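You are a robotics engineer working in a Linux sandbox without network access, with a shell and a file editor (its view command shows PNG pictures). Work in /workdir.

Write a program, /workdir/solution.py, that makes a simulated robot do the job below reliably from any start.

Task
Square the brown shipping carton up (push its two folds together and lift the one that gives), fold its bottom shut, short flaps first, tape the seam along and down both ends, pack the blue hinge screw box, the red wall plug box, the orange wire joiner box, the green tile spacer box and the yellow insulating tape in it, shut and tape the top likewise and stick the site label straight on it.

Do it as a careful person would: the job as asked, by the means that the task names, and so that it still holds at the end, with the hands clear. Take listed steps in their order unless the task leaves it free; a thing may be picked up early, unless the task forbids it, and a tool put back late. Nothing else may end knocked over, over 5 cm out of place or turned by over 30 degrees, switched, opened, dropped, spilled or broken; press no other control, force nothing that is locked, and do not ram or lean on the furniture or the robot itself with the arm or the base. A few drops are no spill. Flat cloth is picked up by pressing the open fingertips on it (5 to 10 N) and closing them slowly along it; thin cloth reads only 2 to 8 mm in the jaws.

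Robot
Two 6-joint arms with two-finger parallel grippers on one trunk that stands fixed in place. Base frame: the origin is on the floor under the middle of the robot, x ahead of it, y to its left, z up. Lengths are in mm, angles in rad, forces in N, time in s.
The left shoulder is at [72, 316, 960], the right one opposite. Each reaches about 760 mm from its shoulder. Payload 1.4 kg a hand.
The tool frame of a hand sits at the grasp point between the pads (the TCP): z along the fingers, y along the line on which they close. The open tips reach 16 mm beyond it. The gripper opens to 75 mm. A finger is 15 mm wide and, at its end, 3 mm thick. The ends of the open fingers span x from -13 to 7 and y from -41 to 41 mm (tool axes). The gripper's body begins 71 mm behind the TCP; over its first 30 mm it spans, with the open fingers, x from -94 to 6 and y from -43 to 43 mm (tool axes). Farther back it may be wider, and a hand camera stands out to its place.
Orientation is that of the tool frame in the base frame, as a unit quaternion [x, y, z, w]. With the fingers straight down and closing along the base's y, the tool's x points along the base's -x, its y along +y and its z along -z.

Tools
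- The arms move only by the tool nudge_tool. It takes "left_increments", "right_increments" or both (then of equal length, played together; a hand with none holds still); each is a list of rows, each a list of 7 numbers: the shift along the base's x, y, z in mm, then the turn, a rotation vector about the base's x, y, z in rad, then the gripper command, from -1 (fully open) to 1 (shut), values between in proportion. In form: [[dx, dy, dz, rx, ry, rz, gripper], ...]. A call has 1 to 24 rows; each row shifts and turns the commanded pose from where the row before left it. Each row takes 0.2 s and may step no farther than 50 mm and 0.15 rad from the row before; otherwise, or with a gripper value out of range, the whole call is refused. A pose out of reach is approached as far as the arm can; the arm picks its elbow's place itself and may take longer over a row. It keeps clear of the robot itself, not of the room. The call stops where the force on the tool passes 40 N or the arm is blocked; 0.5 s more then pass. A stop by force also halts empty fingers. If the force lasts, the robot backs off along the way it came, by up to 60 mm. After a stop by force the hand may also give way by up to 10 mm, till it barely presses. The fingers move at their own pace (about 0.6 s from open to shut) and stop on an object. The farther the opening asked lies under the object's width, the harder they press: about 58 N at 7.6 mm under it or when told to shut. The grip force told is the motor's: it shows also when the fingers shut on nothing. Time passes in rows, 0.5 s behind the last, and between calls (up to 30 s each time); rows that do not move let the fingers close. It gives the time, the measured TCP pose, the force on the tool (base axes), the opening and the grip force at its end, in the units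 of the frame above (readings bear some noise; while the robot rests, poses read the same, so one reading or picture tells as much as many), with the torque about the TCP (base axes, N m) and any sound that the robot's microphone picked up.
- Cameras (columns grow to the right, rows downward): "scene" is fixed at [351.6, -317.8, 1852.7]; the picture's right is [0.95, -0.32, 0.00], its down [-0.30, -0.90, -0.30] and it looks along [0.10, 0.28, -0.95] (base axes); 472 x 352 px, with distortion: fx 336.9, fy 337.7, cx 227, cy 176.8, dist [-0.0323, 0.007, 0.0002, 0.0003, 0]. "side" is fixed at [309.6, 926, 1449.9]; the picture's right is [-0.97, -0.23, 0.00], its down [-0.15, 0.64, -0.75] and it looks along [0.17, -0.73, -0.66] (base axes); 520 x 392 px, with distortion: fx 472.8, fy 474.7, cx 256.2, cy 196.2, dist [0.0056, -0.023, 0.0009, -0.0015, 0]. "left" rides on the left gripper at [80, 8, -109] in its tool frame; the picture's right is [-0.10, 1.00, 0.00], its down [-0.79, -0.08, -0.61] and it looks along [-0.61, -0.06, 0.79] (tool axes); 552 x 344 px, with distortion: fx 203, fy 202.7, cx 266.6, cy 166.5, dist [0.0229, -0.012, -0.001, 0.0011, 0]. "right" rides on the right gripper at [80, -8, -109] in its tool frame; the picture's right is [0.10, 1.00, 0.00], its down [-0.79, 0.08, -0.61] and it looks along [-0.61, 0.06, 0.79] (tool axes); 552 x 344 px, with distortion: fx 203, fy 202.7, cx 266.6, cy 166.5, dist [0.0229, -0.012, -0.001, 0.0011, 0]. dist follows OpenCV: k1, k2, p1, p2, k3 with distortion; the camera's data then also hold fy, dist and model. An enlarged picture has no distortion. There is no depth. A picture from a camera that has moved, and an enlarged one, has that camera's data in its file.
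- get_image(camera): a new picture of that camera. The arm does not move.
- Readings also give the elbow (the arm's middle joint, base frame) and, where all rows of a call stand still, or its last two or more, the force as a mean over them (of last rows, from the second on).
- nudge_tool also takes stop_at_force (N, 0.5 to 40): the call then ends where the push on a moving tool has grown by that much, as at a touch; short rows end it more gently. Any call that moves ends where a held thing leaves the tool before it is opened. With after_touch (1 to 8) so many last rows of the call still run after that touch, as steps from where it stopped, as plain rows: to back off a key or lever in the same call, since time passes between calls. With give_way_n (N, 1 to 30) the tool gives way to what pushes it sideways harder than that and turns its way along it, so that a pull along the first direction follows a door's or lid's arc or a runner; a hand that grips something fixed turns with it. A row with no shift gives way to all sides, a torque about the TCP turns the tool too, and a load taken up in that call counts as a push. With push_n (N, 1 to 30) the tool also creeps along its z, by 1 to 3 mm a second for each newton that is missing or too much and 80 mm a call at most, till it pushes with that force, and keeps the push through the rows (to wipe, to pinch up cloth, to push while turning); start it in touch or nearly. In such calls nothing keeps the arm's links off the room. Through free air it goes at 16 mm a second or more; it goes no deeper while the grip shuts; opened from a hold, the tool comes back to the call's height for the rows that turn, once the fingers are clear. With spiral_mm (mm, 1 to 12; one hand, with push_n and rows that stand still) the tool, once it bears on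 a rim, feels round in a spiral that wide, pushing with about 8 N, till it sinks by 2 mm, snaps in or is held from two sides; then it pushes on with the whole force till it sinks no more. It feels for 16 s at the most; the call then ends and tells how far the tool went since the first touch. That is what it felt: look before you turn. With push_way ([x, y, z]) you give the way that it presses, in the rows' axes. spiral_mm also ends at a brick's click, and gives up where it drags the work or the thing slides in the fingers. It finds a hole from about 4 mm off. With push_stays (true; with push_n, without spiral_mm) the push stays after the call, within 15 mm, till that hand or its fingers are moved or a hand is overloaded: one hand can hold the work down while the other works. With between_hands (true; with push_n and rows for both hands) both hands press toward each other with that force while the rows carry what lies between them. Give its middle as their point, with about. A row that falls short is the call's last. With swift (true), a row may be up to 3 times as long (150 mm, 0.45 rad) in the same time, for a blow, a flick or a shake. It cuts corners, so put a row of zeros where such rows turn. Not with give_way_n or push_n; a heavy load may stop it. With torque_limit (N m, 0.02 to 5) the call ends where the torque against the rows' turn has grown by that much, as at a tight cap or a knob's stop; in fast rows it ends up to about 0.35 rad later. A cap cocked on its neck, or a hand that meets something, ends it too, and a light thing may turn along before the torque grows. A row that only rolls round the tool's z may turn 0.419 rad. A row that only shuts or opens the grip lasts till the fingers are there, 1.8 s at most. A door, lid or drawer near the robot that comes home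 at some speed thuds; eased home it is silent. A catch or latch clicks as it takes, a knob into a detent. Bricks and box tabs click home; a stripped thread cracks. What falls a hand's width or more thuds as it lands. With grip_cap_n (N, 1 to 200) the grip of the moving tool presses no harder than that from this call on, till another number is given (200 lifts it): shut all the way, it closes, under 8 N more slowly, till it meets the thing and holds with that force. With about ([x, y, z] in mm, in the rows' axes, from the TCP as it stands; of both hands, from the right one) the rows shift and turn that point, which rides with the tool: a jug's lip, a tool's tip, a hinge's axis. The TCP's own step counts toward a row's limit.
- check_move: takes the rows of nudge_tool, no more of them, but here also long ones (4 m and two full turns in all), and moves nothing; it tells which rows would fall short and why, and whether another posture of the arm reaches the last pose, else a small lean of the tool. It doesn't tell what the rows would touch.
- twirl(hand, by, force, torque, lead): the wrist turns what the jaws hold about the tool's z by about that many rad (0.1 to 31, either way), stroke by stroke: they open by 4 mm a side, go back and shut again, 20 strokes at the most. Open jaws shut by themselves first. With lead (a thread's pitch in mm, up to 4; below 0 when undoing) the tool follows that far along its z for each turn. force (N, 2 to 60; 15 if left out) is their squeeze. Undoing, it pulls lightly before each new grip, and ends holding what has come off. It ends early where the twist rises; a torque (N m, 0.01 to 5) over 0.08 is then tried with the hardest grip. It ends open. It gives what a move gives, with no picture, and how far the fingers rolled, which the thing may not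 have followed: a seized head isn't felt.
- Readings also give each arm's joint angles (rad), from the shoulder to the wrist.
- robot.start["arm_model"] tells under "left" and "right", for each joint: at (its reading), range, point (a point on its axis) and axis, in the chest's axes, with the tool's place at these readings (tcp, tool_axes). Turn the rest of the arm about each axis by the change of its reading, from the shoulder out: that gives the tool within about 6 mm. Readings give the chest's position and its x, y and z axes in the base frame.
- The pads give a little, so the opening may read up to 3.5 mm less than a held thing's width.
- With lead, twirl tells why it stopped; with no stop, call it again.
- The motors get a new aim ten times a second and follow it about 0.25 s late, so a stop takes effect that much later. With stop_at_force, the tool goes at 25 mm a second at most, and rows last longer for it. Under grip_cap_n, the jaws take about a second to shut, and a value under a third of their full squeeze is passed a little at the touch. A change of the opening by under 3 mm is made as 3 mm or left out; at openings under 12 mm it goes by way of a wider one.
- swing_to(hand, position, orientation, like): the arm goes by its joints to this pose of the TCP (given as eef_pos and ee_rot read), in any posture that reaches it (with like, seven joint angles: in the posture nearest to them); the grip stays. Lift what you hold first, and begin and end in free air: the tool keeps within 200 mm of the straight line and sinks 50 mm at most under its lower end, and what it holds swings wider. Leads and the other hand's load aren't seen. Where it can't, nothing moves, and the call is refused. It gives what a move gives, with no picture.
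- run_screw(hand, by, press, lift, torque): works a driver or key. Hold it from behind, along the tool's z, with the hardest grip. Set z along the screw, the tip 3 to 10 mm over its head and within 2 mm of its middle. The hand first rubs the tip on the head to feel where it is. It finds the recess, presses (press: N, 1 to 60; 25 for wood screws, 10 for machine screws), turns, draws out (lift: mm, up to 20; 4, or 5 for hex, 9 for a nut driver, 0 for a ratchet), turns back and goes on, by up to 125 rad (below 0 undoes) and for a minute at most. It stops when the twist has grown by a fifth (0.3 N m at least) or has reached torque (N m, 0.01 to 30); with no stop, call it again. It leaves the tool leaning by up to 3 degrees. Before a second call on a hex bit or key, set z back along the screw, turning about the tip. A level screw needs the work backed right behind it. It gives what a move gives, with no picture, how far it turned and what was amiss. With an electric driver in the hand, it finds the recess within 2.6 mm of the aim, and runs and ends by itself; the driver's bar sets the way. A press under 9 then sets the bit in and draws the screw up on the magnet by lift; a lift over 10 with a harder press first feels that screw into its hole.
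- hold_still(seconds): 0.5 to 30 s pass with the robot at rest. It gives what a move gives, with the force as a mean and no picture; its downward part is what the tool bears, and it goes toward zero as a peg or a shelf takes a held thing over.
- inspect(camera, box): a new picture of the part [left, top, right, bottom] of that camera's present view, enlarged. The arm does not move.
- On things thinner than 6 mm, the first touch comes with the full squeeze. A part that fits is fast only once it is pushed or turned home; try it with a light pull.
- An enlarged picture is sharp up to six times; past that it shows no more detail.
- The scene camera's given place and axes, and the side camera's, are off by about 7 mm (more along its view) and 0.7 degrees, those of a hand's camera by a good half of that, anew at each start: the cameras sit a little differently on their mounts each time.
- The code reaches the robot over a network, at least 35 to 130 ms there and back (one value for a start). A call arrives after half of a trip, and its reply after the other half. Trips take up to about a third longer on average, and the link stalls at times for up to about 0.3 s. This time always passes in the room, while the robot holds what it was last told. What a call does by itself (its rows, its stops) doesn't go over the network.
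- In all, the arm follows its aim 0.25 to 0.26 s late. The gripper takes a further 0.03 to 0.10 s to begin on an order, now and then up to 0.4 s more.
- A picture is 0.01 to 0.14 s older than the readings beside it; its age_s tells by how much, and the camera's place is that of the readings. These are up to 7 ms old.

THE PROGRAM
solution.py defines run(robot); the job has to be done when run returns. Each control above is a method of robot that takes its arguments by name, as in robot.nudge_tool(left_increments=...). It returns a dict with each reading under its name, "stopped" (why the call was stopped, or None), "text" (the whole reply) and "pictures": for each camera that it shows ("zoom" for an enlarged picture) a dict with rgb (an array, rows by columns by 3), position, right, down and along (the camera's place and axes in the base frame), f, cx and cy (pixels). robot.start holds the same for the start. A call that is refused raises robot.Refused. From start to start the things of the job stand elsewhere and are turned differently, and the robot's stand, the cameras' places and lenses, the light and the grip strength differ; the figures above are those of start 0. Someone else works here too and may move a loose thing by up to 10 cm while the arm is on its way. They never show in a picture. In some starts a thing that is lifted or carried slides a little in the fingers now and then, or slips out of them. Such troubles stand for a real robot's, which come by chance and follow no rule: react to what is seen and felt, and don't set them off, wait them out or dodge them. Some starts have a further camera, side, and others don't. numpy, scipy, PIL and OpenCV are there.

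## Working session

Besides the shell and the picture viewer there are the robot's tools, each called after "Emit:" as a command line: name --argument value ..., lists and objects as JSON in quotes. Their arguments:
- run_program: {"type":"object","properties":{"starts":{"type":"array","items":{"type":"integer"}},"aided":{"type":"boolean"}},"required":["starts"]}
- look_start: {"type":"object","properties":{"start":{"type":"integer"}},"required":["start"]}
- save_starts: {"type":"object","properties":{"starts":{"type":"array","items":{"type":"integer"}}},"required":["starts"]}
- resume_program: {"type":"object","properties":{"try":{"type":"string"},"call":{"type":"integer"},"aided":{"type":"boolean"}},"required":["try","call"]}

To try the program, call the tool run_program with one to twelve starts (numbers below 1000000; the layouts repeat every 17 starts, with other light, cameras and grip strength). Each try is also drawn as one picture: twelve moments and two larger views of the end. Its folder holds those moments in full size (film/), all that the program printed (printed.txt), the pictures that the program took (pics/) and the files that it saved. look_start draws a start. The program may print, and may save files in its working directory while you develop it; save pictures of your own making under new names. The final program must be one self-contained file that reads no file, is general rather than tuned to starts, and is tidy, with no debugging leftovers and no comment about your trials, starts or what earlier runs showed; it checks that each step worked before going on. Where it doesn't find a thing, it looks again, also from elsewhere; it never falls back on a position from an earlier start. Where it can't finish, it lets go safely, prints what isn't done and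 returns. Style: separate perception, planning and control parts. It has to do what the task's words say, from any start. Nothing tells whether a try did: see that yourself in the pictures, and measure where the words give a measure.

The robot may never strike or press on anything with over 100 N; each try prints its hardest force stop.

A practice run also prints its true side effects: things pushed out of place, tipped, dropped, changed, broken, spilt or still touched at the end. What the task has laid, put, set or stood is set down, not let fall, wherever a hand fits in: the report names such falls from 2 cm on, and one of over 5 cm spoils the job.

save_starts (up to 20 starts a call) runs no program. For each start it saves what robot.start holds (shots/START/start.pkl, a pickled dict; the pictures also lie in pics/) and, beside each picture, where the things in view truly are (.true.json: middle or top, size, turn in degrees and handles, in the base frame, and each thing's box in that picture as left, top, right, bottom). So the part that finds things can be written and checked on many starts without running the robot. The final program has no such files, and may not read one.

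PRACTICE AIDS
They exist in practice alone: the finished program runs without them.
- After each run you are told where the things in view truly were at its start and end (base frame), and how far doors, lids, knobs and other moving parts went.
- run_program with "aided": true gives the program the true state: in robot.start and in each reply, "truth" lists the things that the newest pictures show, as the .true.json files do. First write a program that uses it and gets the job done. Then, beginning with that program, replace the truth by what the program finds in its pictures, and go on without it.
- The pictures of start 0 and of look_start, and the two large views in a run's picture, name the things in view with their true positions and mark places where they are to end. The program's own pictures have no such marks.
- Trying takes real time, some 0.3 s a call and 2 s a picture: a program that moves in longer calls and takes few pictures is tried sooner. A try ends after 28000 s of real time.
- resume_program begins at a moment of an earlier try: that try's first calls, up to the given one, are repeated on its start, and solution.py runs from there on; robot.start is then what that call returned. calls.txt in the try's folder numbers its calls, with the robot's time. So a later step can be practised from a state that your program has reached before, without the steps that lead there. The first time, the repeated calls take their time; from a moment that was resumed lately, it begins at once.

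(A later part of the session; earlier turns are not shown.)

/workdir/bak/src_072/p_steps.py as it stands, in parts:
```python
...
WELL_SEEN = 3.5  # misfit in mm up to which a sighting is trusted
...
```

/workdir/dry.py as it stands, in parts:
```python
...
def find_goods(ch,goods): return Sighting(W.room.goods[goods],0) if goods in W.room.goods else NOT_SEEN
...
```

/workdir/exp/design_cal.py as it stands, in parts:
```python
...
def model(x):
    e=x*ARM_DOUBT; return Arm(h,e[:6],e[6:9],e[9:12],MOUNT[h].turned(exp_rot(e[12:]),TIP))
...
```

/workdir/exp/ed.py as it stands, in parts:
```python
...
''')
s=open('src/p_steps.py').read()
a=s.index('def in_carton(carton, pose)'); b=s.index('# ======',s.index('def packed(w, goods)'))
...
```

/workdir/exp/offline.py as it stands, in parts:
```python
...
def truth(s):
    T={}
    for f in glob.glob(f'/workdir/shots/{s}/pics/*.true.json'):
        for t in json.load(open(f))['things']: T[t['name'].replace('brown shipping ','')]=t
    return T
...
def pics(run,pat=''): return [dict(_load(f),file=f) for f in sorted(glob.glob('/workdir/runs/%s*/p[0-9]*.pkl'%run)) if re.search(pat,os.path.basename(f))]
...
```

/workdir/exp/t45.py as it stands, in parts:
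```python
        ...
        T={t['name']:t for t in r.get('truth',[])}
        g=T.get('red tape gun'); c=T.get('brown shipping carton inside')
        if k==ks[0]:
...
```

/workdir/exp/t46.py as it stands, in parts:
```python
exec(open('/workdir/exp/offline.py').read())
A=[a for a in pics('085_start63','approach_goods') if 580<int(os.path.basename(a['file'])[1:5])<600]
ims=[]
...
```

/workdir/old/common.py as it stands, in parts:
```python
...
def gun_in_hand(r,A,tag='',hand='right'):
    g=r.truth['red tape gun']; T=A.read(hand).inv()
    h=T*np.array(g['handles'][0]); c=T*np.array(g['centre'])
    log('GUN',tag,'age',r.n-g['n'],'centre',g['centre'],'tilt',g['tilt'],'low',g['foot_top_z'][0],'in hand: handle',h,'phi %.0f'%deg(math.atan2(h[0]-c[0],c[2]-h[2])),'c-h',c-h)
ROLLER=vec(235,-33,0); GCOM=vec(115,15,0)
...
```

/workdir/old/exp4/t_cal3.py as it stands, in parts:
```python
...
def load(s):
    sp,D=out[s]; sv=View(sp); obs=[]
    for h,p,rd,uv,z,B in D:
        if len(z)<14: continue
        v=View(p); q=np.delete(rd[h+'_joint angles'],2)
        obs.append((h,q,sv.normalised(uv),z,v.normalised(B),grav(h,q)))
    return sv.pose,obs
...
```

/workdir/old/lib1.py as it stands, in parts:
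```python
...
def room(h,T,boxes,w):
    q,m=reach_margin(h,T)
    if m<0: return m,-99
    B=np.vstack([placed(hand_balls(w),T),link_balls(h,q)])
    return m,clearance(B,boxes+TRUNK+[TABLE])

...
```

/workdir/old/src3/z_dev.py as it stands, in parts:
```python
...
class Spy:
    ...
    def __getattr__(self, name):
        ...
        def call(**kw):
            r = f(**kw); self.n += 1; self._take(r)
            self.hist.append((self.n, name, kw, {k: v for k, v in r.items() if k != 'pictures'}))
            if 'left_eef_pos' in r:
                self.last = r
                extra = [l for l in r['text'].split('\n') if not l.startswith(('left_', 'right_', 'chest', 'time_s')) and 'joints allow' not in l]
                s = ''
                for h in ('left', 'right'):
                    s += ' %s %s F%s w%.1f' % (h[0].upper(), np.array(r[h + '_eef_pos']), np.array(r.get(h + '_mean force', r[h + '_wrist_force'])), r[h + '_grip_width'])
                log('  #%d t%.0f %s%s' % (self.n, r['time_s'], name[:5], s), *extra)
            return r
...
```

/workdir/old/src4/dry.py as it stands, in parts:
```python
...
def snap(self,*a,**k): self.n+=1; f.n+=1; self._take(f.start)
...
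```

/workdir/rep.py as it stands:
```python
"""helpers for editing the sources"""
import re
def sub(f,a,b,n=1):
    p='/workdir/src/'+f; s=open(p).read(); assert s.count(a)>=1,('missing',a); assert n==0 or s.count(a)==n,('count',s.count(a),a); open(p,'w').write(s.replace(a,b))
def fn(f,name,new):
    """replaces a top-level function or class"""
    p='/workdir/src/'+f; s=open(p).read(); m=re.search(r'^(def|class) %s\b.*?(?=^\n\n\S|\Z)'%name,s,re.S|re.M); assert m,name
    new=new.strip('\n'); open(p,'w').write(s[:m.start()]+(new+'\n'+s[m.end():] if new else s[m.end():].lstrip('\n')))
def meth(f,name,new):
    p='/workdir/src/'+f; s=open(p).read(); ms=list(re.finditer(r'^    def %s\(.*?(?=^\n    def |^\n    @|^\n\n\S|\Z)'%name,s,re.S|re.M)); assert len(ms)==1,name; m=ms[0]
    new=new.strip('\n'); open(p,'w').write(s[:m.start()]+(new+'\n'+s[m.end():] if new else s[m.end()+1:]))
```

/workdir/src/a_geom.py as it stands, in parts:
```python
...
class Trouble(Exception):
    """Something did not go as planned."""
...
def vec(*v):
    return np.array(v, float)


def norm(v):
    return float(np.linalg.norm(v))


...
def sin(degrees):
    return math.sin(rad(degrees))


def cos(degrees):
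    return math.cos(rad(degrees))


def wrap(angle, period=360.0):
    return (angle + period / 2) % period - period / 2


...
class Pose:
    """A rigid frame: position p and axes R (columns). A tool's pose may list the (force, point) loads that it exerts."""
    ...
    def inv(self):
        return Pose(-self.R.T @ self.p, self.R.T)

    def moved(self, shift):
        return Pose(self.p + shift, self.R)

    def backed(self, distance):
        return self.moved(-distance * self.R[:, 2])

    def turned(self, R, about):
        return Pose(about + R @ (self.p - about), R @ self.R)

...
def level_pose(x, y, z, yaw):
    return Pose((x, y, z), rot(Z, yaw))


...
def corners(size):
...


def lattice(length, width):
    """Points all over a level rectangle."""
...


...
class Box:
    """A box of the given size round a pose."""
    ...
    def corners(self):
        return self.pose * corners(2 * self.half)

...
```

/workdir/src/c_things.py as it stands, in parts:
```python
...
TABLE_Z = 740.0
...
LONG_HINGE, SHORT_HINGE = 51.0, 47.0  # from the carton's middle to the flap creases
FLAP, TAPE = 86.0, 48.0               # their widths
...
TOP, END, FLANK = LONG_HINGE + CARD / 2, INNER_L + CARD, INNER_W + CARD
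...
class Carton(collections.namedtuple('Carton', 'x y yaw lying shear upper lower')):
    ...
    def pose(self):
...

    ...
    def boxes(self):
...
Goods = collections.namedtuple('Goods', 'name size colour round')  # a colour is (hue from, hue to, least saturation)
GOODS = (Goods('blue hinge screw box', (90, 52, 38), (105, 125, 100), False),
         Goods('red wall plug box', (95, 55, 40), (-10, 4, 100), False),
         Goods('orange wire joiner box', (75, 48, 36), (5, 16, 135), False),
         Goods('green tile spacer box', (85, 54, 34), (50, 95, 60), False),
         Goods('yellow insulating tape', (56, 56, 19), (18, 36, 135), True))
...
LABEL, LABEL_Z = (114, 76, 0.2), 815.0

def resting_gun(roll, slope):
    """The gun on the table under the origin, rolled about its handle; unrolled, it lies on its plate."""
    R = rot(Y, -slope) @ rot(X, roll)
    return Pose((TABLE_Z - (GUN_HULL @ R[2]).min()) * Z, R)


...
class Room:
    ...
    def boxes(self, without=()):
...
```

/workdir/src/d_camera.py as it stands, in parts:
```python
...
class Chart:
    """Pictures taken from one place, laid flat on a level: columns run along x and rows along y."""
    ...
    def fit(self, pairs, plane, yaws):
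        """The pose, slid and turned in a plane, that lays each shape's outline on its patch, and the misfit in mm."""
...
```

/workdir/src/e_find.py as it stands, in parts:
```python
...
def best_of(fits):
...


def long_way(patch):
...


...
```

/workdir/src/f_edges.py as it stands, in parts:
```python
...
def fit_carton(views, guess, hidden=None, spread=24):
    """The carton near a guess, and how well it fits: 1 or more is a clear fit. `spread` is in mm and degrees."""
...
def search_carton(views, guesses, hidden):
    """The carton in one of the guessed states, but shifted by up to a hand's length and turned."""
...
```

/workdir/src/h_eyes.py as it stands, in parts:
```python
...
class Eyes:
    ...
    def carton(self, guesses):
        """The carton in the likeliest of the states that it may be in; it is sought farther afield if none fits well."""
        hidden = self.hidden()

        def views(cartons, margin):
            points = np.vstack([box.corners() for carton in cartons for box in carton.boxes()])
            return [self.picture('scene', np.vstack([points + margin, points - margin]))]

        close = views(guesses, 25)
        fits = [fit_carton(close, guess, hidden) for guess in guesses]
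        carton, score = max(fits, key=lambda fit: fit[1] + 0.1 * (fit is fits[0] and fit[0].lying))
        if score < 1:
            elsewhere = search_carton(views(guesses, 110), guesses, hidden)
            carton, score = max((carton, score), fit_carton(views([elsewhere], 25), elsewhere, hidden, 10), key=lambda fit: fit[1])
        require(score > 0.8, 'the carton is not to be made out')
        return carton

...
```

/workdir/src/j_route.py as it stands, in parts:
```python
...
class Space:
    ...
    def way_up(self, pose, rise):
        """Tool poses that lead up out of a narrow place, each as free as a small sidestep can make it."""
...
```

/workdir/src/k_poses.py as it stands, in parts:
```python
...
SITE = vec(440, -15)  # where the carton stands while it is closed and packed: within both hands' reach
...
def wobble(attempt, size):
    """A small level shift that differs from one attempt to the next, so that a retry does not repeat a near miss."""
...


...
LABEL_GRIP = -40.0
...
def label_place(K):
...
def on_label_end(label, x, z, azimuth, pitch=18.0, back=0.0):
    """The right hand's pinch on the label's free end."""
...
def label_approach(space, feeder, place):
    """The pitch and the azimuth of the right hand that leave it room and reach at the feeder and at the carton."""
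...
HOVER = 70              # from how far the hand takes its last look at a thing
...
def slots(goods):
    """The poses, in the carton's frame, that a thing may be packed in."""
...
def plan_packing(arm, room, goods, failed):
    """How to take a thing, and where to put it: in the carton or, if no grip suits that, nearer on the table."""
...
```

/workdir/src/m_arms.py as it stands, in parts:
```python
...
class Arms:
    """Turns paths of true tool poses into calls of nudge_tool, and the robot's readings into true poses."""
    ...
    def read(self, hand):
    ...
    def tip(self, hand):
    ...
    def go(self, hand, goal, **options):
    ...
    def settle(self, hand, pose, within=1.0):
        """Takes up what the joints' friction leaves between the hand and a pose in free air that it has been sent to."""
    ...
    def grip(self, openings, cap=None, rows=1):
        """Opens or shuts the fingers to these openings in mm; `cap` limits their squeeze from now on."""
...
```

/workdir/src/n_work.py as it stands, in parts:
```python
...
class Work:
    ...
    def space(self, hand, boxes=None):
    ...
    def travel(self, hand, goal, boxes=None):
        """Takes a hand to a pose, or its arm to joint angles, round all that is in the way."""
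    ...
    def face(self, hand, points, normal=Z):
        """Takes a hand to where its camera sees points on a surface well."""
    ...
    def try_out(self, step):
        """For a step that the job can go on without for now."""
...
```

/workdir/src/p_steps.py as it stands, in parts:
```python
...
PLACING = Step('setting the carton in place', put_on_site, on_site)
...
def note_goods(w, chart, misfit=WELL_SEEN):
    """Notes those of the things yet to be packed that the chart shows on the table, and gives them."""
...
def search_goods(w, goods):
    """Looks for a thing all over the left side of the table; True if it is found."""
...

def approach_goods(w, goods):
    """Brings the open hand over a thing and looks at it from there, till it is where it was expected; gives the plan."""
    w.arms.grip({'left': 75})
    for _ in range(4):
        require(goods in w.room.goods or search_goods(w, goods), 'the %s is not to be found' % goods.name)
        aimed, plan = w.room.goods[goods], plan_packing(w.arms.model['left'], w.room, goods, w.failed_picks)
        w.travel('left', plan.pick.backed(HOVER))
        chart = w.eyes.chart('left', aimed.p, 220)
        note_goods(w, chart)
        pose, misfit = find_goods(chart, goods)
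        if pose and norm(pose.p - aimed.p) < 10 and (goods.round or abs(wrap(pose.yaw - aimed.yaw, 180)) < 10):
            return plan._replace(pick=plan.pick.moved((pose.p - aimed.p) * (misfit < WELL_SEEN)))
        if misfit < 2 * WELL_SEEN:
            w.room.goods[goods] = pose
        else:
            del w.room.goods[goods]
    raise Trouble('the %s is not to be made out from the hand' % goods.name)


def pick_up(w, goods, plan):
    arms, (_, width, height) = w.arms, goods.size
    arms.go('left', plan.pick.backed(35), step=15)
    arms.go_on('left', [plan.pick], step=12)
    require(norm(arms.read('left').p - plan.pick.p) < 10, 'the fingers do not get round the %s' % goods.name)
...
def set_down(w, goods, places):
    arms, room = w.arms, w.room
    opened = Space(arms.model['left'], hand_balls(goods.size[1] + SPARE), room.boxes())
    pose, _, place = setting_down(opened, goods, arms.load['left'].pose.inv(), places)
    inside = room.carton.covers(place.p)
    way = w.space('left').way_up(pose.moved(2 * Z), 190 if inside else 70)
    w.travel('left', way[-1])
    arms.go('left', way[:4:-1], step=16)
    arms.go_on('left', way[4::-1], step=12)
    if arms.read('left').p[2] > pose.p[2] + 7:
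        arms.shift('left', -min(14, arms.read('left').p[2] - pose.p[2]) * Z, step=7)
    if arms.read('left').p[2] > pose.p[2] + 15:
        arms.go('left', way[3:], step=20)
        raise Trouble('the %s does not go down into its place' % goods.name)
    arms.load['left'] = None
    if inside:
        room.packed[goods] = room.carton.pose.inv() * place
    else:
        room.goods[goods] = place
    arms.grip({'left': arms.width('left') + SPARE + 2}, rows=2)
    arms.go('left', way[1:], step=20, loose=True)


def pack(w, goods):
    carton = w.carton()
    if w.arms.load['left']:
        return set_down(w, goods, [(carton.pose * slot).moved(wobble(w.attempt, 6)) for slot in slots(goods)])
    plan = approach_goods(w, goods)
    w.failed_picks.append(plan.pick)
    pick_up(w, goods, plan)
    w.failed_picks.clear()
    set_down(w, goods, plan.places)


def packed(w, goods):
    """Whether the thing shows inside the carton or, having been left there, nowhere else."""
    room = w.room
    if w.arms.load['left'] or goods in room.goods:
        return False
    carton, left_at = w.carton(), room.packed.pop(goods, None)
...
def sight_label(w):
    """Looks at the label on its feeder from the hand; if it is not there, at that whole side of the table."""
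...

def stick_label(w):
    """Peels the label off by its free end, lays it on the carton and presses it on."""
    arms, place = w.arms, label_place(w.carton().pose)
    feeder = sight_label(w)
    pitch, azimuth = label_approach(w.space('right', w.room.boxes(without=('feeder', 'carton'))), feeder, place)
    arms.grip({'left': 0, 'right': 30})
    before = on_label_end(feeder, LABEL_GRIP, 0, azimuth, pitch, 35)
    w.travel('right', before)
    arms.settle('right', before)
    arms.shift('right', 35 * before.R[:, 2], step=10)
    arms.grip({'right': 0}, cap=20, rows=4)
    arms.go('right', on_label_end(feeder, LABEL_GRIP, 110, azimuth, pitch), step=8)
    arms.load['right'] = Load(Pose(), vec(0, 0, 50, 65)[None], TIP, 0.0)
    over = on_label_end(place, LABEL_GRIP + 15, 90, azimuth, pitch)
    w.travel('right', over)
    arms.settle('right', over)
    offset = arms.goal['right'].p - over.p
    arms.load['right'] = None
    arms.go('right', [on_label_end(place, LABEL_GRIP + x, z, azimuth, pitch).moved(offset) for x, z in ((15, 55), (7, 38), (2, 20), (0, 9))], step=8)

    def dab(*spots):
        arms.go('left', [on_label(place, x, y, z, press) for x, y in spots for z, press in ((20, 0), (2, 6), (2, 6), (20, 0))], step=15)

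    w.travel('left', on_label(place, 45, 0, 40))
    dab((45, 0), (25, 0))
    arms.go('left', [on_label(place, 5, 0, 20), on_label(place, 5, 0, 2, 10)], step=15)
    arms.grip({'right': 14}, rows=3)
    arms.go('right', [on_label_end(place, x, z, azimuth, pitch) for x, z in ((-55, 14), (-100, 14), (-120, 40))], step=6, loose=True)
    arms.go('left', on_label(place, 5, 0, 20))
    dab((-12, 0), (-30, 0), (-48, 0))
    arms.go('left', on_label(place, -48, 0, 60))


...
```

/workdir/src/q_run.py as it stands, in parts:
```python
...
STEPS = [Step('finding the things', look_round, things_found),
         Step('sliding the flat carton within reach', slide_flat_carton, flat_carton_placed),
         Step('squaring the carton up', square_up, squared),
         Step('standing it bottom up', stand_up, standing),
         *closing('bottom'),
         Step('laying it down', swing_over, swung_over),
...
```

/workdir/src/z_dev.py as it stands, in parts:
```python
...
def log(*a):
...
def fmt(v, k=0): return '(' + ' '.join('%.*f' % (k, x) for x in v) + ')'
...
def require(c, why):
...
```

View /workdir/v/a.png

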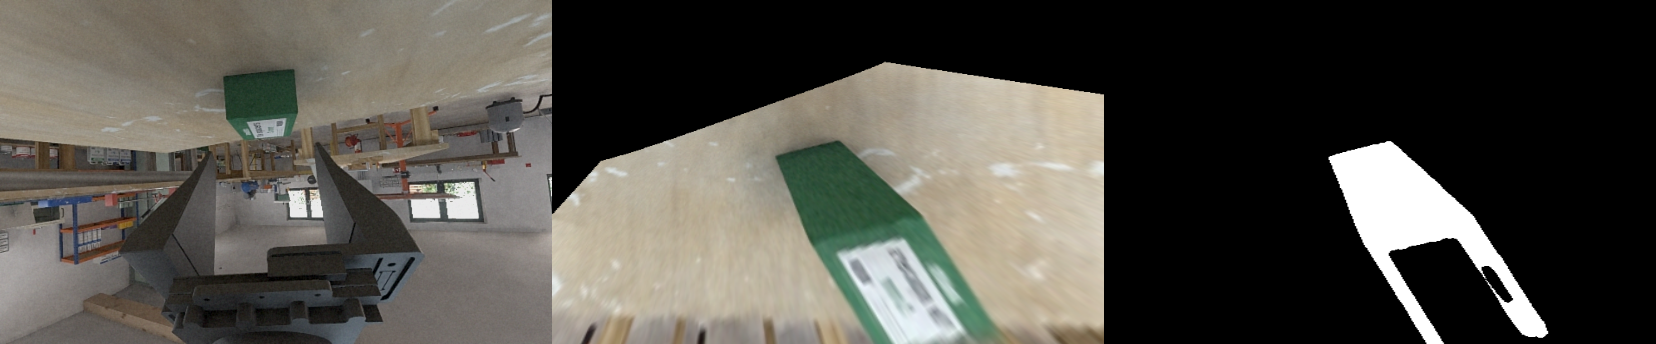

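```bash
cd /workdir && export OMP_NUM_THREADS=1; cat > exp/t47.py <<'E'
exec(open('/workdir/exp/offline.py').read())
H=pickle.load(open('/workdir/runs/085_start56/hist.pkl','rb'))
for n,name,at,kw,r in H:
    if 420<=n<=438 and 'truth' in r:
        T={t['name'].replace('brown shipping ',''):t for t in r['truth']}
        c=T.get('carton inside'); b=T.get('blue hinge screw box')
        print(n,name,at,c and (c['top'],c['yaw']),b and (b['centre'],b['yaw'],b.get('tilt'),b.get('foot_top_z')),np.round(r.get('left_eef_pos',0)))
    if n==436:
        p=np.array([r2 for n2,_,_,_,r2 in H if n2==434][0]['left_eef_pos'])+np.cumsum(np.array(kw['left_increments'])[:,:3],0); print(p.round().tolist()); print(r['text'][:200])
rows=[]
for a in pics('085','approach_goods'):
    v=a['view']
    if 'left' not in a['file'][-9:]: continue
    G=a['room'].goods; g=[g for g in GOODS if g in G][0]; aimed=G[g]
    if v.pose.p[2]<900:
        f=find_goods(Chart([v],aimed.p[:2]-220,aimed.p[:2]+220,TABLE_Z,step=1.0),g); t=a['truth'][g.name]['centre']
        rows.append((round(v.pose.p[2]-TABLE_Z),g.name[:4],round(f.misfit,1),f.pose and round(norm(f.pose.p[:2]-t[:2]))))
print(sorted(set(rows),key=lambda r:r[0]))
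E
python3 exp/t47.py; grep -n "def poses" -B2 -A32 src/j_route.py; grep -n "^HOVER\|HOVER," src/k_poses.py; grep -n "def goods_balls" -A8 src/k_poses.py
```

```text
420 nudge_tool carton:4 ([431.0, -6.0, 748.0], -90.0) ([293.0, 357.0, 759.0], 36.0, 0, [740.0, 778.0]) [ 284.  507. 1076.]
421 inspect views:2 ([431.0, -6.0, 748.0], -90.0) ([293.0, 357.0, 759.0], 36.0, 0, [740.0, 778.0]) 0
423 nudge_tool approach_goods:2 ([431.0, -6.0, 748.0], -90.0) ([293.0, 357.0, 759.0], 36.0, 0, [740.0, 778.0]) [ 283.  507. 1076.]
425 nudge_tool approach_goods:6 ([431.0, -6.0, 748.0], -90.0) ([293.0, 357.0, 759.0], 36.0, 0, [740.0, 778.0]) [274. 315. 835.]
426 get_image approach_goods:7 ([431.0, -6.0, 748.0], -90.0) ([293.0, 357.0, 759.0], 36.0, 0, [740.0, 778.0]) 0
428 nudge_tool pick_up:2 ([431.0, -6.0, 748.0], -90.0) ([293.0, 357.0, 759.0], 36.0, 0, [740.0, 778.0]) [275. 327. 802.]
430 nudge_tool pick_up:3 ([431.0, -6.0, 748.0], -90.0) ([293.0, 357.0, 759.0], 36.0, 0, [740.0, 778.0]) [276. 343. 770.]
432 nudge_tool pick_up:5 ([431.0, -6.0, 748.0], -90.0) ([293.0, 357.0, 759.0], 36.0, 0, [740.0, 778.0]) [275. 343. 769.]
434 nudge_tool pick_up:10 ([431.0, -6.0, 748.0], -90.0) ([277.0, 336.0, 788.0], 47.0, 39, [741.0, 836.0]) [272. 323. 820.]
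436 nudge_tool set_down:6 ([398.0, -170.0, 748.0], -108.0) ([480.0, -34.0, 948.0], -75.0, 41, [900.0, 997.0]) [469. -24. 980.]
[[295.0, 313.0, 831.0], [318.0, 301.0, 847.0], [339.0, 287.0, 864.0], [358.0, 272.0, 882.0], [374.0, 257.0, 900.0], [389.0, 241.0, 918.0], [402.0, 224.0, 937.0], [412.0, 206.0, 956.0], [420.0, 188.0, 974.0], [425.0, 171.0, 993.0], [435.0, 150.0, 993.0], [444.0, 129.0, 993.0], [452.0, 107.0, 993.0], [458.0, 84.0, 992.0], [463.0, 60.0, 990.0], [467.0, 36.0, 989.0], [468.0, 11.0, 987.0], [468.0, -14.0, 985.0], [467.0, -39.0, 982.0]]
time_s: 590.6
left_eef_pos: [469.0, -24.4, 980.4]
left_ee_rot: [0.704, 0.683, 0.037, 0.191]
left_wrist_force: [-2.0, 4.6, -3.5]
left_torque: [-0.02, 0.05, 0.05]
left_grip_width: 51.2
left_grip_force: 
438 nudge_tool set_down:7 ([390.0, -191.0, 748.0], -105.0) ([484.0, -46.0, 852.0], -61.0, 61, [798.0, 906.0]) [472. -46. 885.]
[(76, 'gree', inf, None), (77, 'gree', inf, None), (78, 'gree', inf, None), (79, 'gree', inf, None), (80, 'gree', inf, None), (97, 'yell', 9.0, 4), (114, 'yell', 2.4, 4), (116, 'yell', 4.1, 5), (134, 'yell', 0.5, 3), (134, 'yell', 0.7, 2), (136, 'yell', 0.4, 4), (136, 'yell', 0.9, 9), (136, 'yell', 0.5, 173), (137, 'yell', 0.7, 4), (137, 'yell', 0.4, 11), (138, 'yell', 0.3, 17), (139, 'yell', 0.3, 2), (139, 'yell', 0.3, 10), (140, 'yell', 0.5, 5), (141, 'yell', 0.3, 3), (141, 'yell', 0.4, 5), (143, 'yell', 0.4, 2), (147, 'oran', 0.9, 2), (148, 'blue', 0.9, 6), (151, 'red ', 0.9, 4)]
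97-        return self.route(start, goal, wanted - 8)
98-
99:    def poses(self, start, goal):
100-        """The route as tool poses, about a row apart; closer on the way down, so that the hand never comes down hard on a thing."""
101-        poses = []
102-        for q in self.route(start, goal):
103-            a, b = self.arm.tool(start), self.arm.tool(q)
104-            n = math.ceil(max(norm(a.p - b.p) / 36, (a.p - b.p)[2] / 21, a.angle_to(b) / 7, np.abs(q - start).max() / 0.14, 1))
105-            poses += [self.arm.tool(start + (q - start) * (i + 1) / n) for i in range(n)]
106-            start = q
107-        return poses
108-
109-    def way_out(self, pose):
110-        """Where a short, straight move from a tight place leads that gains room the soonest."""
111-        ways = [unit(way) for way in itertools.product((-1, 0, 1), (-1, 0, 1), (0, 0.4, 1)) if any(way)] + [-pose.R[:, 2]]
112-        way = max(ways, key=lambda way: sum(self.ease(pose.moved(far * way), 20) / far for far in range(5, 55, 5)))
113-        return pose.moved(50 * way)
114-
115-    def way_up(self, pose, rise):
116-        """Tool poses that lead up out of a narrow place, each as free as a small sidestep can make it."""
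117-        rng, path = np.random.default_rng(2), [pose]
118-        while path[-1].p[2] < pose.p[2] + rise:
119-            above = path[-1].moved(12 * Z)
120-            steps = np.vstack([np.zeros(6), rng.normal(size=(50, 6)) * (2.5, 2.5, 0, 0.025, 0.025, 0.01)])
121-            trials = [(above.turned(exp_rot(step[3:]), above.p).moved(step[:3]), norm(step / (1, 1, 1, 0.01, 0.01, 0.01))) for step in steps]
122-            path.append(max(trials, key=lambda trial: self.ease(trial[0], 14) - 0.15 * trial[1])[0])
123-        return path
124-
125-    def viewpoint(self, lens, points, normal, seed):
126-        """A tool pose from which the hand's camera has the most of the points on a face in plain sight, squarely and near."""
127-        rng, centre, found = np.random.default_rng(seed), points.mean(0), []
128-        for _ in range(4000):
129-            axes, way = heading(rng.uniform(15, 110), rng.uniform(-90, 90)), unit(normal + 0.5 * Z + 0.5 * rng.normal(size=3))
130-            distance = rng.uniform(220, 480)
131-            pose = Pose(centre + distance * way - axes @ self.arm.mount.p, axes)
352:HOVER = 70              # from how far the hand takes its last look at a thing
365:def goods_balls(goods):
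366-    length, width, height = goods.size
367-    if goods.round:
368-        return np.column_stack([ring((0, 0, 0), (length - height) / 2)[::3], np.full(11, height / 2)])
369-    ends = corners(vec(length, width, height) - 8)
370-    return np.vstack([beads(a, b, 4, 15) for a, b in zip(ends[:4], ends[4:])])
371-
372-
373-def grips(goods):
```

```bash
cd /workdir && export OMP_NUM_THREADS=1; sed -n '/^SPARE\|^SLOTS/,/^def goods_balls/p' src/k_poses.py | cut -c1-170; sed -n '/^def grips/,/^def plan_taking/p' src/k_poses.py;  sed -n '/^def clearing/,$p' src/k_poses.py; sed -n '/^def search_carton/,/^def /p' src/f_edges.py; cat > exp/t48.py <<'E'
import pickle,glob,re,numpy as np,collections
out=collections.defaultdict(list)
for d in sorted(glob.glob('/workdir/runs/08[145]*')):
    try: H=pickle.load(open(d+'/hist.pkl','rb'))
    except Exception: continue
    for n,name,at,kw,r in H:
        if name=='nudge_tool' and at=='set_down:6' and r['left_grip_width']>15:
            p=np.array(r['left_eef_pos'])
            for t in r.get('truth',[]):
                if ('box' in t['name'] or 'insul' in t['name']) and np.linalg.norm(np.array(t['centre'])-p)<70 and p[2]>900:
                    out[t['name'][:5]].append((round(p[2]-12-t['foot_top_z'][0]),t['tilt'],d[-11:].replace('start','')))
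for k,v in out.items():
    v=sorted(set(v)); print(k,len(v),'hang median',np.median([a[0] for a in v]),'tilt median',np.median([a[1] for a in v]),v[-4:])
E
python3 exp/t48.py
```

```text
SPARE = 8               # by how much the fingers open to let go
HOVER = 70              # from how far the hand takes its last look at a thing
# The boxes lie two by two on the floor; the roll lies on either pair. Each spot is x, y and the height of what is under it.
SPOTS = dict(zip(GOODS, ([(46, -70, 0)], [(-30, -68, 0)], [(46, 34, 0)], [(-29, 35, 0)], [(8, 15, 36), (8, -40, 40), (8, -60, 40)])))

# grip: the tool in the thing's frame; pick: the tool's pose; places: where the thing may go
Taking = collections.namedtuple('Taking', 'ease grip pick places')


def slots(goods):
    """The poses, in the carton's frame, that a thing may be packed in."""
    return [level_pose(x, y, FLOOR + under + goods.size[2] / 2, 90) for x, y, under in SPOTS[goods]]


def goods_balls(goods):
def grips(goods):
    """Ways to hold a thing across its width, from above, each with how awkward it is."""
    height = goods.size[2]
    for tilt, along in itertools.product((-3, 0, 5, 10, 15, 20, 25, 30, 40, 50), (0,) if goods.round else (-26, -13, 0, 13, 26)):
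        rise = max(height / 2 - 3 - tilt / 10, 20 - height / 2 + 6 * sin(abs(tilt)))
        yield abs(tilt) / 15 + abs(along) / 20, Pose((along, 0, rise), heading(90 - tilt, 180))


def setting_down(space, goods, grip, places):
    """The easiest tool pose that sets a thing down at one of the places, if need be tipped on its lower edge; its ease and the place."""
    poses = [((place * Pose(R=rot(X, lean))).moved(goods.size[1] / 2 * sin(abs(lean)) * Z) * grip, lean, place)
             for place in places for lean in (0, -6, 6, -12, 12, -18, 18)]
    return max(((pose, space.ease(pose, 7) - abs(lean) / 12, place) for pose, lean, place in poses), key=lambda way: way[1])


def plan_taking(arm, room, goods, places, failed):
def clearing(room, goods):
    """Poses at a free spot of the table near the left arm, where a thing can be set down to take it anew."""
    others = Obstacles(room.boxes(without=(goods,)))
    spots = [vec(x, y, TABLE_Z + goods.size[2] / 2) for x in range(390, 560, 20) for y in range(220, 420, 20)]
    spot = max(spots, key=lambda spot: min(105, others.clearance(np.append(spot, 0)[None])) - norm(spot[:2] - (440, 300)) / 20)
    return [level_pose(*spot, yaw) for yaw in (180, 150, 210)]


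def plan_packing(arm, room, goods, failed):
    """How to take a thing, and where to put it: in the carton or, if no grip suits that, nearer on the table."""
    direct = plan_taking(arm, room, goods, [room.carton.pose * slot for slot in slots(goods)], failed)
    roundabout = direct if direct.ease > 0 else plan_taking(arm, room, goods, clearing(room, goods), failed)
    plan = roundabout if roundabout.ease > direct.ease + 3 else direct
    require(plan.ease > -20, 'the %s is out of reach' % goods.name)
    return plan
def search_carton(views, guesses, hidden):
    """The carton in one of the guessed states, but shifted by up to a hand's length and turned."""
    best = None, 0.0
    for i in range(1, 26):
        far, turn = 26 * math.sqrt(i), 25 * (i % 3 - 1) * (i > 7)
        starts = [guess.but(x=guess.x + far * cos(137.5 * i), y=guess.y + far * sin(137.5 * i), yaw=guess.yaw + turn) for guess in guesses]
        best = max([best] + [fit_carton(views, start, hidden) for start in starts], key=lambda fit: fit[1])
        if best[1] > 1.05:
            break
    return best[0]


def guess_flat_carton(chart):
blue  26 hang median 32.5 tilt median 18.0 [(39, 19, '081_44'), (40, 19, '085_62'), (43, 21, '081_36'), (68, 41, '085_56')]
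red w 25 hang median 27.0 tilt median 6.0 [(30, 6, '085_60'), (32, 4, '081_36'), (32, 6, '081_45'), (34, 7, '085_62')]
orang 22 hang median 31.0 tilt median 24.0 [(39, 23, '081_45'), (46, 31, '081_35'), (47, 25, '081_43'), (52, 44, '081_40')]
green 23 hang median 32.0 tilt median 13.0 [(36, 16, '085_58'), (38, 15, '085_61'), (38, 18, '085_54'), (45, 27, '081_44')]
yello 20 hang median 16.5 tilt median 7.5 [(23, 7, '081_45'), (24, 5, '081_43'), (24, 8, '085_62'), (28, 5, '085_60')]
```

```bash
cd /workdir && export OMP_NUM_THREADS=1; python3 - <<'E'
from rep import *
sub('h_eyes.py',"""        if score < 1:
            elsewhere = search_carton(views(guesses, 110), guesses, hidden)
            carton, score = max((carton, score), fit_carton(views([elsewhere], 25), elsewhere, hidden, 10), key=lambda fit: fit[1])
""","""        for reach, doubtful in ((120, 1.0), (260, 0.85)):
            if score < doubtful:
                elsewhere = search_carton(views(guesses, reach - 10), guesses, hidden, reach)
                carton, score = max((carton, score), fit_carton(views([elsewhere], 25), elsewhere, hidden, 10), key=lambda fit: fit[1])
""")
sub('f_edges.py','''def search_carton(views, guesses, hidden):
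    """The carton in one of the guessed states, but shifted by up to a hand's length and turned."""
    best = None, 0.0
    for i in range(1, 26):''','''def search_carton(views, guesses, hidden, reach):
    """The carton in one of the guessed states, but turned, and shifted by up to about `reach`."""
    best = None, 0.0
    for i in range(1, (reach // 24) ** 2 + 1):''')
fn('p_steps.py','approach_goods','''
def approach_goods(w, goods):
    """Brings the open hand over a thing and looks at it, till it is where it was expected; gives the plan."""
    w.arms.grip({'left': 75})
    for look in range(5):
        require(goods in w.room.goods or search_goods(w, goods), 'the %s is not to be found' % goods.name)
        aimed, plan = w.room.goods[goods], plan_packing(w.arms.model['left'], w.room, goods, w.failed_picks)
        hover = plan.pick.backed(HOVER)
        from_hover = look < 3 and (hover * w.arms.model['left'].mount).p[2] > aimed.p[2] + 80  # else the camera would look along the table
        w.travel('left', hover) if from_hover else w.face('left', aimed * lattice(130, 130))
        chart = w.eyes.chart('left', aimed.p, 220)
        note_goods(w, chart)
        pose, misfit = find_goods(chart, goods)
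        if pose and norm(pose.p - aimed.p) < 10 and (goods.round or abs(wrap(pose.yaw - aimed.yaw, 180)) < 6):
            if not from_hover:
                w.travel('left', hover)
            return plan._replace(pick=plan.pick.moved((pose.p - aimed.p) * (misfit < WELL_SEEN)))
        if misfit < 2 * WELL_SEEN:
            w.room.goods[goods] = pose
        else:
            del w.room.goods[goods]
    raise Trouble('the %s is not to be made out from the hand' % goods.name)
''')
sub('p_steps.py',"""        w.travel('left', hover) if from_hover else w.face('left', aimed * lattice(130, 130))
""","""        if from_hover:
            w.travel('left', hover)
        else:
            w.face('left', aimed * lattice(130, 130))
""")
sub('p_steps.py',"""    way = w.space('left').way_up(pose.moved(2 * Z), 190 if inside else 70)
    w.travel('left', way[-1])
""","""    way = w.space('left').way_up(pose.moved(2 * Z), 238 if inside else 70)
    w.travel('left', way[-1], room.boxes() + [over_flaps(room.carton)])
""")
sub('k_poses.py',"def clearing(room, goods):",'''def over_flaps(carton):
    """The space over the standing flaps that a carried thing keeps out of, since it may hang lower than it was taken."""
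    return Box(carton.pose * Pose((LONG_HINGE + FLAP) * Z), (2 * FLANK, 2 * END, 80))


def clearing(room, goods):''')
fn('p_steps.py','pack','''
def pack(w, goods):
    """Takes a thing and sets it into the carton; a carton that has been pushed away is first brought back."""
    carton = w.carton()
    astray = norm(SITE - carton[:2]) > 50 or abs(carton.yaw) > 12
    if w.arms.load['left']:
        places = [(carton.pose * slot).moved(wobble(w.attempt, 6)) for slot in slots(goods)]
        return set_down(w, goods, clearing(w.room, goods) if astray else places)
    if astray:
        w.try_out(PLACING)
    plan = approach_goods(w, goods)
    w.failed_picks.append(plan.pick)
    pick_up(w, goods, plan)
    w.failed_picks.clear()
    set_down(w, goods, plan.places)
''')
E
grep -n "^LONG_HINGE\|^TOP\|^FLANK\|^END\|FLAP =\|FLAP," src/c_things.py | head -5; cat > exp/t49.py <<'E'
import pickle,glob,re,numpy as np,collections
w=lambda a:(a+45)%90-45
for d in sorted(glob.glob('/workdir/runs/08[1-9]*')+glob.glob('/workdir/runs/078*')):
    try: H=pickle.load(open(d+'/hist.pkl','rb'))
    except Exception: continue
    seq=[];c=None;last=None
    for n,name,at,kw,r in H:
        T={t['name'].replace('brown shipping ',''):t for t in r.get('truth',[])}
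        c=T.get('carton inside',c); l=T.get('site label')
        if name=='nudge_tool' and l and (at.startswith('stick_label') or at.startswith('dab')) and r['time_s']:
            k=at.split(':')[1] if at[0]=='s' else 'd'
            if l['centre'][2]>830 and l['centre'][1]>-150:
                if seq and seq[-1][0]==k: seq.pop()
                seq.append((k,round(w(l['yaw']-c['yaw'])))); last=(l['centre'],c['top'])
    if seq: print(d[-11:].replace('start',''),' '.join('%s:%d'%s for s in seq),np.subtract(*last)[:2])
E
python3 exp/t49.py
```

```text
11:LONG_HINGE, SHORT_HINGE = 51.0, 47.0  # from the carton's middle to the flap creases
12:FLAP, TAPE = 86.0, 48.0               # their widths
14:TOP, END, FLANK = LONG_HINGE + CARD / 2, INNER_L + CARD, INNER_W + CARD
078_22 14:1 15:1 18:2 23:2 24:2 25:2 26:2 27:2 28:1 29:1 30:1 [-41.   1.]
078_25 14:0 15:1 18:1 23:1 24:1 25:1 26:1 27:1 28:1 29:1 30:1 [-42.  -3.]
078_26 14:-1 15:-1 18:0 23:0 24:0 25:0 26:0 27:0 28:0 29:0 30:0 [-43.  -1.]
078_27 14:1 15:1 18:2 23:2 24:2 25:2 26:1 27:1 28:1 29:1 30:1 [-40.  -6.]
078_28 14:2 15:2 18:2 23:2 24:2 25:2 26:1 27:1 28:1 29:1 30:1 [-47.  -2.]
078_32 14:0 15:0 18:0 23:0 24:0 25:0 26:0 27:0 28:0 29:0 30:0 [-41.  -3.]
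078_33 14:0 15:0 18:0 23:0 24:0 25:0 26:0 27:0 28:0 29:0 30:0 [-45.  -1.]
081_36 14:0 15:0 18:1 23:1 24:1 25:1 26:1 27:1 28:1 29:1 30:1 [-43.   5.]
081_38 14:0 15:0 18:0 23:0 24:0 25:0 26:0 27:0 28:0 29:0 30:0 [-40.   0.]
081_40 14:2 15:2 18:2 23:2 24:2 25:2 26:2 27:2 28:2 29:2 30:2 [-43.  -2.]
081_41 14:-1 15:-1 18:-1 23:-1 24:-1 25:-1 26:-1 27:-1 28:-1 29:-1 30:-1 [-43.  -4.]
081_43 14:-1 15:-1 18:-1 23:-1 24:-1 25:-1 26:-1 27:-1 28:-1 29:-1 30:-1 [-37.   0.]
081_44 14:2 15:3 18:3 23:3 24:3 25:3 26:2 27:2 28:2 29:2 30:2 [-44.  -9.]
081_45 14:2 15:2 18:2 23:2 24:2 25:2 26:1 27:1 28:1 29:1 30:1 [-44.  -5.]
083_41 14:-6 15:-6 18:-5 23:-5 24:-5 25:-6 26:-6 27:-6 28:-6 29:-6 30:-6 [-35.  -1.]
084_51 14:0 15:0 18:0 23:0 24:0 25:0 26:0 27:0 28:0 29:0 30:0 [-39.  -2.]
085_54 14:-6 15:-5 18:-5 23:-5 24:-5 25:-5 26:-5 27:-5 28:-5 29:-5 30:-5 [-21.  -1.]
085_55 14:0 15:0 18:0 23:0 24:0 25:0 26:0 27:0 28:0 29:0 30:0 [-40.   6.]
085_57 14:7 15:7 18:7 23:8 24:8 25:8 26:8 27:8 28:8 29:8 30:8 [-49.  -2.]
085_58 14:-1 15:0 18:0 23:0 24:0 25:0 26:0 27:0 28:0 29:0 30:0 [-37.   3.]
085_59 14:-2 15:-2 18:-2 23:-2 24:-3 25:-2 26:-2 27:-2 28:-2 29:-2 30:-2 [-35.  -3.]
085_60 14:2 15:2 18:2 23:2 24:3 25:3 26:3 27:3 28:3 29:3 30:3 [-40.  -1.]
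085_61 14:2 15:2 18:2 23:2 24:2 25:2 26:2 27:2 28:2 29:2 30:2 [-40.  -4.]
085_62 14:3 15:3 18:4 23:3 24:4 25:4 26:3 27:3 28:3 29:3 30:3 [-41.   2.]
085_64 14:8 15:8 18:7 23:7 24:7 25:7 26:3 27:3 28:3 29:3 30:3 [-48.   1.]
085_65 14:2 15:2 18:2 23:2 24:2 25:2 26:2 27:2 28:2 29:2 30:2 [-42.  -2.]
```

```bash
cd /workdir && export OMP_NUM_THREADS=1; for s in 57 54 64; do grep "^== 26" runs/085_start$s/log.txt; done; awk '/^== /{on=($2==26)} on' runs/085_start57/log.txt | cut -c1-110 | head -14; python3 - <<'E'
import pickle
for s in (57,54,64,58):
  H=pickle.load(open('/workdir/runs/085_start%d/hist.pkl'%s,'rb'))
  for n,name,at,kw,r in H:
    if name=='nudge_tool' and at in ('stick_label:9','stick_label:10','stick_label:11','stick_label:14','stick_label:18'):
        for t in r.get('truth',[]):
            if t['name']=='site label': print(s,n,at,[round(x) for x in r['right_eef_pos']],t['centre'],t['yaw'],t['tilt'],t['foot_top_z'])
E
sed -n '/^def find_label/,/^def /p' src/e_find.py; sed -n '/def snap/,/^def _dump/p' src/z_dev.py | cut -c1-220
```

```text
== 26 sticking the label on (resume at 1175, t=1454)
== 26 sticking the label on (resume at 1734, t=1816)
== 26 sticking the label on (resume at 1090, t=1314)
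== 26 sticking the label on (resume at 1175, t=1454)
#1179 sight_label:4 R(221 -574 991) e(1 0 2) F(-0 1 0) w74.8
#1182 stick_label:5 L(285 520 1069) e(1 0 -0) F(-1 0 -1) w0.0 R(221 -574 989) e(0 -0 0) F(-1 -0 1) w30.0
#1184 stick_label:7 R(274 -482 835) e(1 -1 0) F(0 0 2) w30.0
#1186 stick_label:8 R(273 -480 834) e(1 -1 -0) F(-0 -1 1) w30.0
#1188 stick_label:9 R(299 -485 815) e(-1 1 -0) F(-1 1 2) w30.0
#1190 stick_label:10 R(305 -491 828) e(4 -5 13) F(-3 -1 4) w0.2
#1192 stick_label:11 R(301 -486 923) e(-1 2 -2) F(0 0 -1) w0.2
#1194 stick_label:14 R(395 -44 936) e(0 -1 1) F(-4 0 0) w0.2
#1196 stick_label:15 R(395 -44 936) e(0 -2 1) F(2 -0 1) w0.2
#1198 stick_label:18 R(395 -55 860) e(-0 2 6) F(-0 0 2) w0.2
#1200 stick_label:23 L(395 27 889) e(1 -0 4) F(0 -1 2) w0.0 | S(433 -20) y1.0 s1 (90 90 90 90)
#1202 stick_label:24 L(392 11 860) e(-2 3 -6) F(1 -0 -1) w0.0 | S(433 -21) y1.0 s1 (90 90 90 90)
#1204 stick_label:25 L(387 -2 851) e(-8 10 3) F(-4 3 17) w0.0
57 1188 stick_label:9 [280, -485, 819] [334.0, -505.0, 815.0] -113.0 0 [814.0, 816.0]
57 1190 stick_label:10 [286, -491, 831] [342.0, -506.0, 826.0] -107.0 2 [815.0, 838.0]
57 1192 stick_label:11 [283, -485, 930] [325.0, -497.0, 893.0] -106.0 47 [852.0, 934.0]
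57 1194 stick_label:14 [392, -55, 940] [390.0, -19.0, 904.0] 8.0 48 [862.0, 947.0]
57 1198 stick_label:18 [392, -67, 862] [385.0, -16.0, 857.0] 8.0 3 [845.0, 870.0]
54 1751 stick_label:9 [475, -520, 822] [512.0, -556.0, 815.0] -129.0 0 [814.0, 816.0]
54 1753 stick_label:10 [478, -522, 829] [515.0, -558.0, 822.0] -130.0 3 [815.0, 829.0]
54 1755 stick_label:11 [479, -522, 926] [509.0, -555.0, 897.0] -130.0 33 [867.0, 926.0]
54 1757 stick_label:14 [394, -63, 944] [417.0, -17.0, 913.0] -4.0 35 [884.0, 943.0]
54 1765 stick_label:18 [388, -73, 862] [411.0, -19.0, 853.0] -3.0 3 [845.0, 861.0]
64 1107 stick_label:9 [227, -523, 824] [290.0, -515.0, 815.0] -90.0 0 [814.0, 816.0]
64 1109 stick_label:10 [226, -524, 828] [291.0, -515.0, 825.0] -90.0 0 [815.0, 835.0]
64 1111 stick_label:11 [230, -518, 932] [280.0, -510.0, 890.0] -82.0 46 [845.0, 934.0]
64 1113 stick_label:14 [389, -52, 943] [387.0, -10.0, 900.0] 9.0 48 [854.0, 946.0]
64 1121 stick_label:18 [393, -66, 871] [382.0, -9.0, 860.0] 8.0 11 [845.0, 875.0]
58 992 stick_label:9 [290, -515, 825] [349.0, -523.0, 815.0] -104.0 0 [814.0, 816.0]
58 994 stick_label:10 [296, -520, 837] [356.0, -528.0, 825.0] -103.0 0 [815.0, 836.0]
58 996 stick_label:11 [293, -515, 933] [338.0, -521.0, 890.0] -104.0 47 [850.0, 930.0]
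58 998 stick_label:14 [389, -43, 945] [396.0, -5.0, 905.0] -2.0 45 [867.0, 944.0]
58 1006 stick_label:18 [390, -52, 867] [397.0, 0.0, 856.0] -1.0 3 [845.0, 867.0]
def find_label(chart):
    """The white label, on a chart at its own height; its free end is the one toward the robot."""
    blue, area = cv2.GaussianBlur(chart.rgb[..., 2], (0, 0), 0.8), LABEL[0] * LABEL[1]
    patches = [p for level in range(70, 250, 15) for p in chart.patches(blue > level, 0.6 * area, close=4, thin=7)]
    patches = sorted(patches, key=lambda p: abs(cv2.contourArea(p) - area))[:8]
    return best_of(chart.fit([(corners(vec(*LABEL) - (3, 3, 0)), p)], Pose(chart.z * Z), [wrap(long_way(p), 180)]) for p in patches)


def find_board(chart):
    def snap(self, name, cam='side', at=None, size=520):
        if cam not in self.start['pictures'] and cam not in self.cams: cam = 'scene'
        if cam in HANDS: p = self.get_image(camera=cam)['pictures'][cam]; v = View(p, self.w.eyes.place(cam))
        else:
            at = vec(*self.w.room.carton[:2], 850) if at is None else at
            p = self.inspect(camera=cam, box=View(self.cams[cam]).window(corners((size * .6,) * 3) + at))['pictures']['zoom']
            v = View(p, self.w.eyes.scene if cam == 'scene' else None)
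        cv2.imwrite('s%04d_%s_%s.png' % (self.n, name.replace(':', '-'), cam), p['rgb'][..., ::-1])
        return v

def _dump(obj, name):
```

```bash
cd /workdir && export OMP_NUM_THREADS=1; python3 - <<'E'
from rep import *
sub('c_things.py',"def resting_gun(roll, slope):",'''def hanging_label(droop):
    """Points on the edges of a label that is held by its free end, at height zero, and whose other end slopes down by `droop`."""
    slopes = np.radians(np.interp(np.linspace(0, 1, 12), (0.1, 0.45, 1), (22, 0.85 * droop, droop)))
    x, z = LABEL[0] / 12 * np.cumsum([np.append(0, np.cos(slopes)), np.append(0, -np.sin(slopes))], 1)
    return np.array([(a - x[-1] / 2, side * (LABEL[1] - 3) / 2, b) for a, b in zip(x, z) for side in (-1, 1)])


def resting_gun(roll, slope):''')
fn('e_find.py','find_label','''
def white_patches(chart, area):
    """The light patches that are nearest to that area."""
    blue = cv2.GaussianBlur(chart.rgb[..., 2], (0, 0), 0.8)
    patches = [p for level in range(70, 250, 15) for p in chart.patches(blue > level, 0.6 * area, close=4, thin=7)]
    return sorted(patches, key=lambda p: abs(cv2.contourArea(p) - area))[:8]


def find_label(chart):
    """The white label, on a chart at its own height; its free end is the one toward the robot."""
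    shape = corners(vec(*LABEL) - (3, 3, 0))
    return best_of(chart.fit([(shape, p)], Pose(chart.z * Z), [wrap(long_way(p), 180)]) for p in white_patches(chart, LABEL[0] * LABEL[1]))


def find_hanging_label(chart, plane):
    """The label that hangs from the fingers, about in line with a frame at the height of its free end."""
    return best_of(chart.fit([(hanging_label(droop), p)], plane, [0])
                   for p in white_patches(chart, 0.6 * LABEL[0] * LABEL[1]) for droop in range(25, 90, 10))
''')
sub('p_steps.py','''def stick_label(w):
    """Peels the label off by its free end, lays it on the carton and presses it on."""
    arms, place = w.arms, label_place(w.carton().pose)
    feeder = sight_label(w)
    pitch, azimuth = label_approach(w.space('right', w.room.boxes(without=('feeder', 'carton'))), feeder, place)
    arms.grip({'left': 0, 'right': 30})
''','''def straightened(w, place):
    """The place to aim at for the label, which hangs from the fingers over it, to come to lie straight in that place."""
    plane = level_pose(*place.p[:2], w.arms.tip('right')[2] + 10, place.yaw)
    label, misfit = find_hanging_label(w.eyes.chart('scene', plane.p, 110, plane.p[2] - 35), plane)
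    off = misfit < WELL_SEEN and plane.inv() * label
    return place * level_pose(off.p[0], 0, 0, 0) * off.inv() if off and abs(off.yaw) < 20 and abs(off.p[1]) < 30 else place


def stick_label(w):
    """Peels the label off by its free end, lays it on the carton and presses it on."""
    arms, place = w.arms, label_place(w.carton().pose)
    feeder = sight_label(w)
    pitch, azimuth = label_approach(w.space('right', w.room.boxes(without=('feeder', 'carton'))), feeder, place)
    arms.grip({'left': 0, 'right': 30})
''')
sub('p_steps.py',"""    offset = arms.goal['right'].p - over.p
    arms.load['right'] = None
    arms.go('right', [on_label_end(place, LABEL_GRIP + x, z, azimuth, pitch).moved(offset) for x, z in ((15, 55), (7, 38), (2, 20), (0, 9))], step=8)
""","""    aim = straightened(w, place)
    over = on_label_end(aim, LABEL_GRIP + 15, 90, azimuth, pitch)
    arms.go('right', over, step=8, turn=3)
    arms.settle('right', over)
    aim = aim.moved(arms.goal['right'].p - over.p)
    arms.load['right'] = None
    arms.go('right', [on_label_end(aim, LABEL_GRIP + x, z, azimuth, pitch) for x, z in ((15, 55), (7, 38), (2, 20), (0, 9))], step=8)
""")
sub('p_steps.py',"[on_label_end(place, x, z, azimuth, pitch) for x, z in ((-55, 14)","[on_label_end(aim, x, z, azimuth, pitch) for x, z in ((-55, 14)")
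E
cat > exp/g15.py <<'E'
_st = straightened
def _label_truth():
    l, c = SPY.truth['site label'], SPY.truth['carton inside']; return '%s yaw %.0f' % (fmt(np.subtract(l['centre'], c['top'])[:2]), wrap(l['yaw'] - c['yaw'], 90))
def straightened(w, place):
    aim = _st(w, place); d = aim.inv() * place; log('   LABEL seen off', fmt(d.p), '%.1f' % d.yaw, 'true', _label_truth()); return aim
_lb = labelled
def labelled(w):
    r = _lb(w); log('   LABEL at', _label_truth(), r); return r
STEPS[26] = STEPS[26]._replace(done=labelled)
_gr = Arms.grip
def _grip(self, openings, cap=None, rows=1):
    look = LABEL_SNAPS and cap == 20 and list(openings) == ['right']
    if look: SPY.snap('open', 'right')
    _gr(self, openings, cap, rows)
    if look: SPY.snap('shut', 'right')
Arms.grip = _grip
E
./cfg.sh "INJECT=lambda w: False\nLABEL_SNAPS=True\nLAST_STEP=26" exp/g13.py exp/g15.py; grep -n "def yaw" -A3 src/a_geom.py; grep -n "^def level_pose" -A2 src/a_geom.py; grep -n "^def best_of" -A3 src/e_find.py; grep -n "Eyes.held_gun\|find_label\|Eyes.chart" dry.py | cut -c1-200
```

```text
114:    def yaw(self):
115-        return deg(math.atan2(self.R[1, 0], self.R[0, 0]))
116-
117-
118:def level_pose(x, y, z, yaw):
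119-    return Pose((x, y, z), rot(Z, yaw))
120-
11:def best_of(fits):
12-    return min((Sighting(*f) for f in fits), key=lambda s: s.misfit, default=NOT_SEEN)
13-
14-
43:def find_label(ch): return Sighting(W.room.feeder,0)
49:Eyes.held_gun=lambda s:GUN_HELD
51:Eyes.chart=lambda *a,**k:None
```

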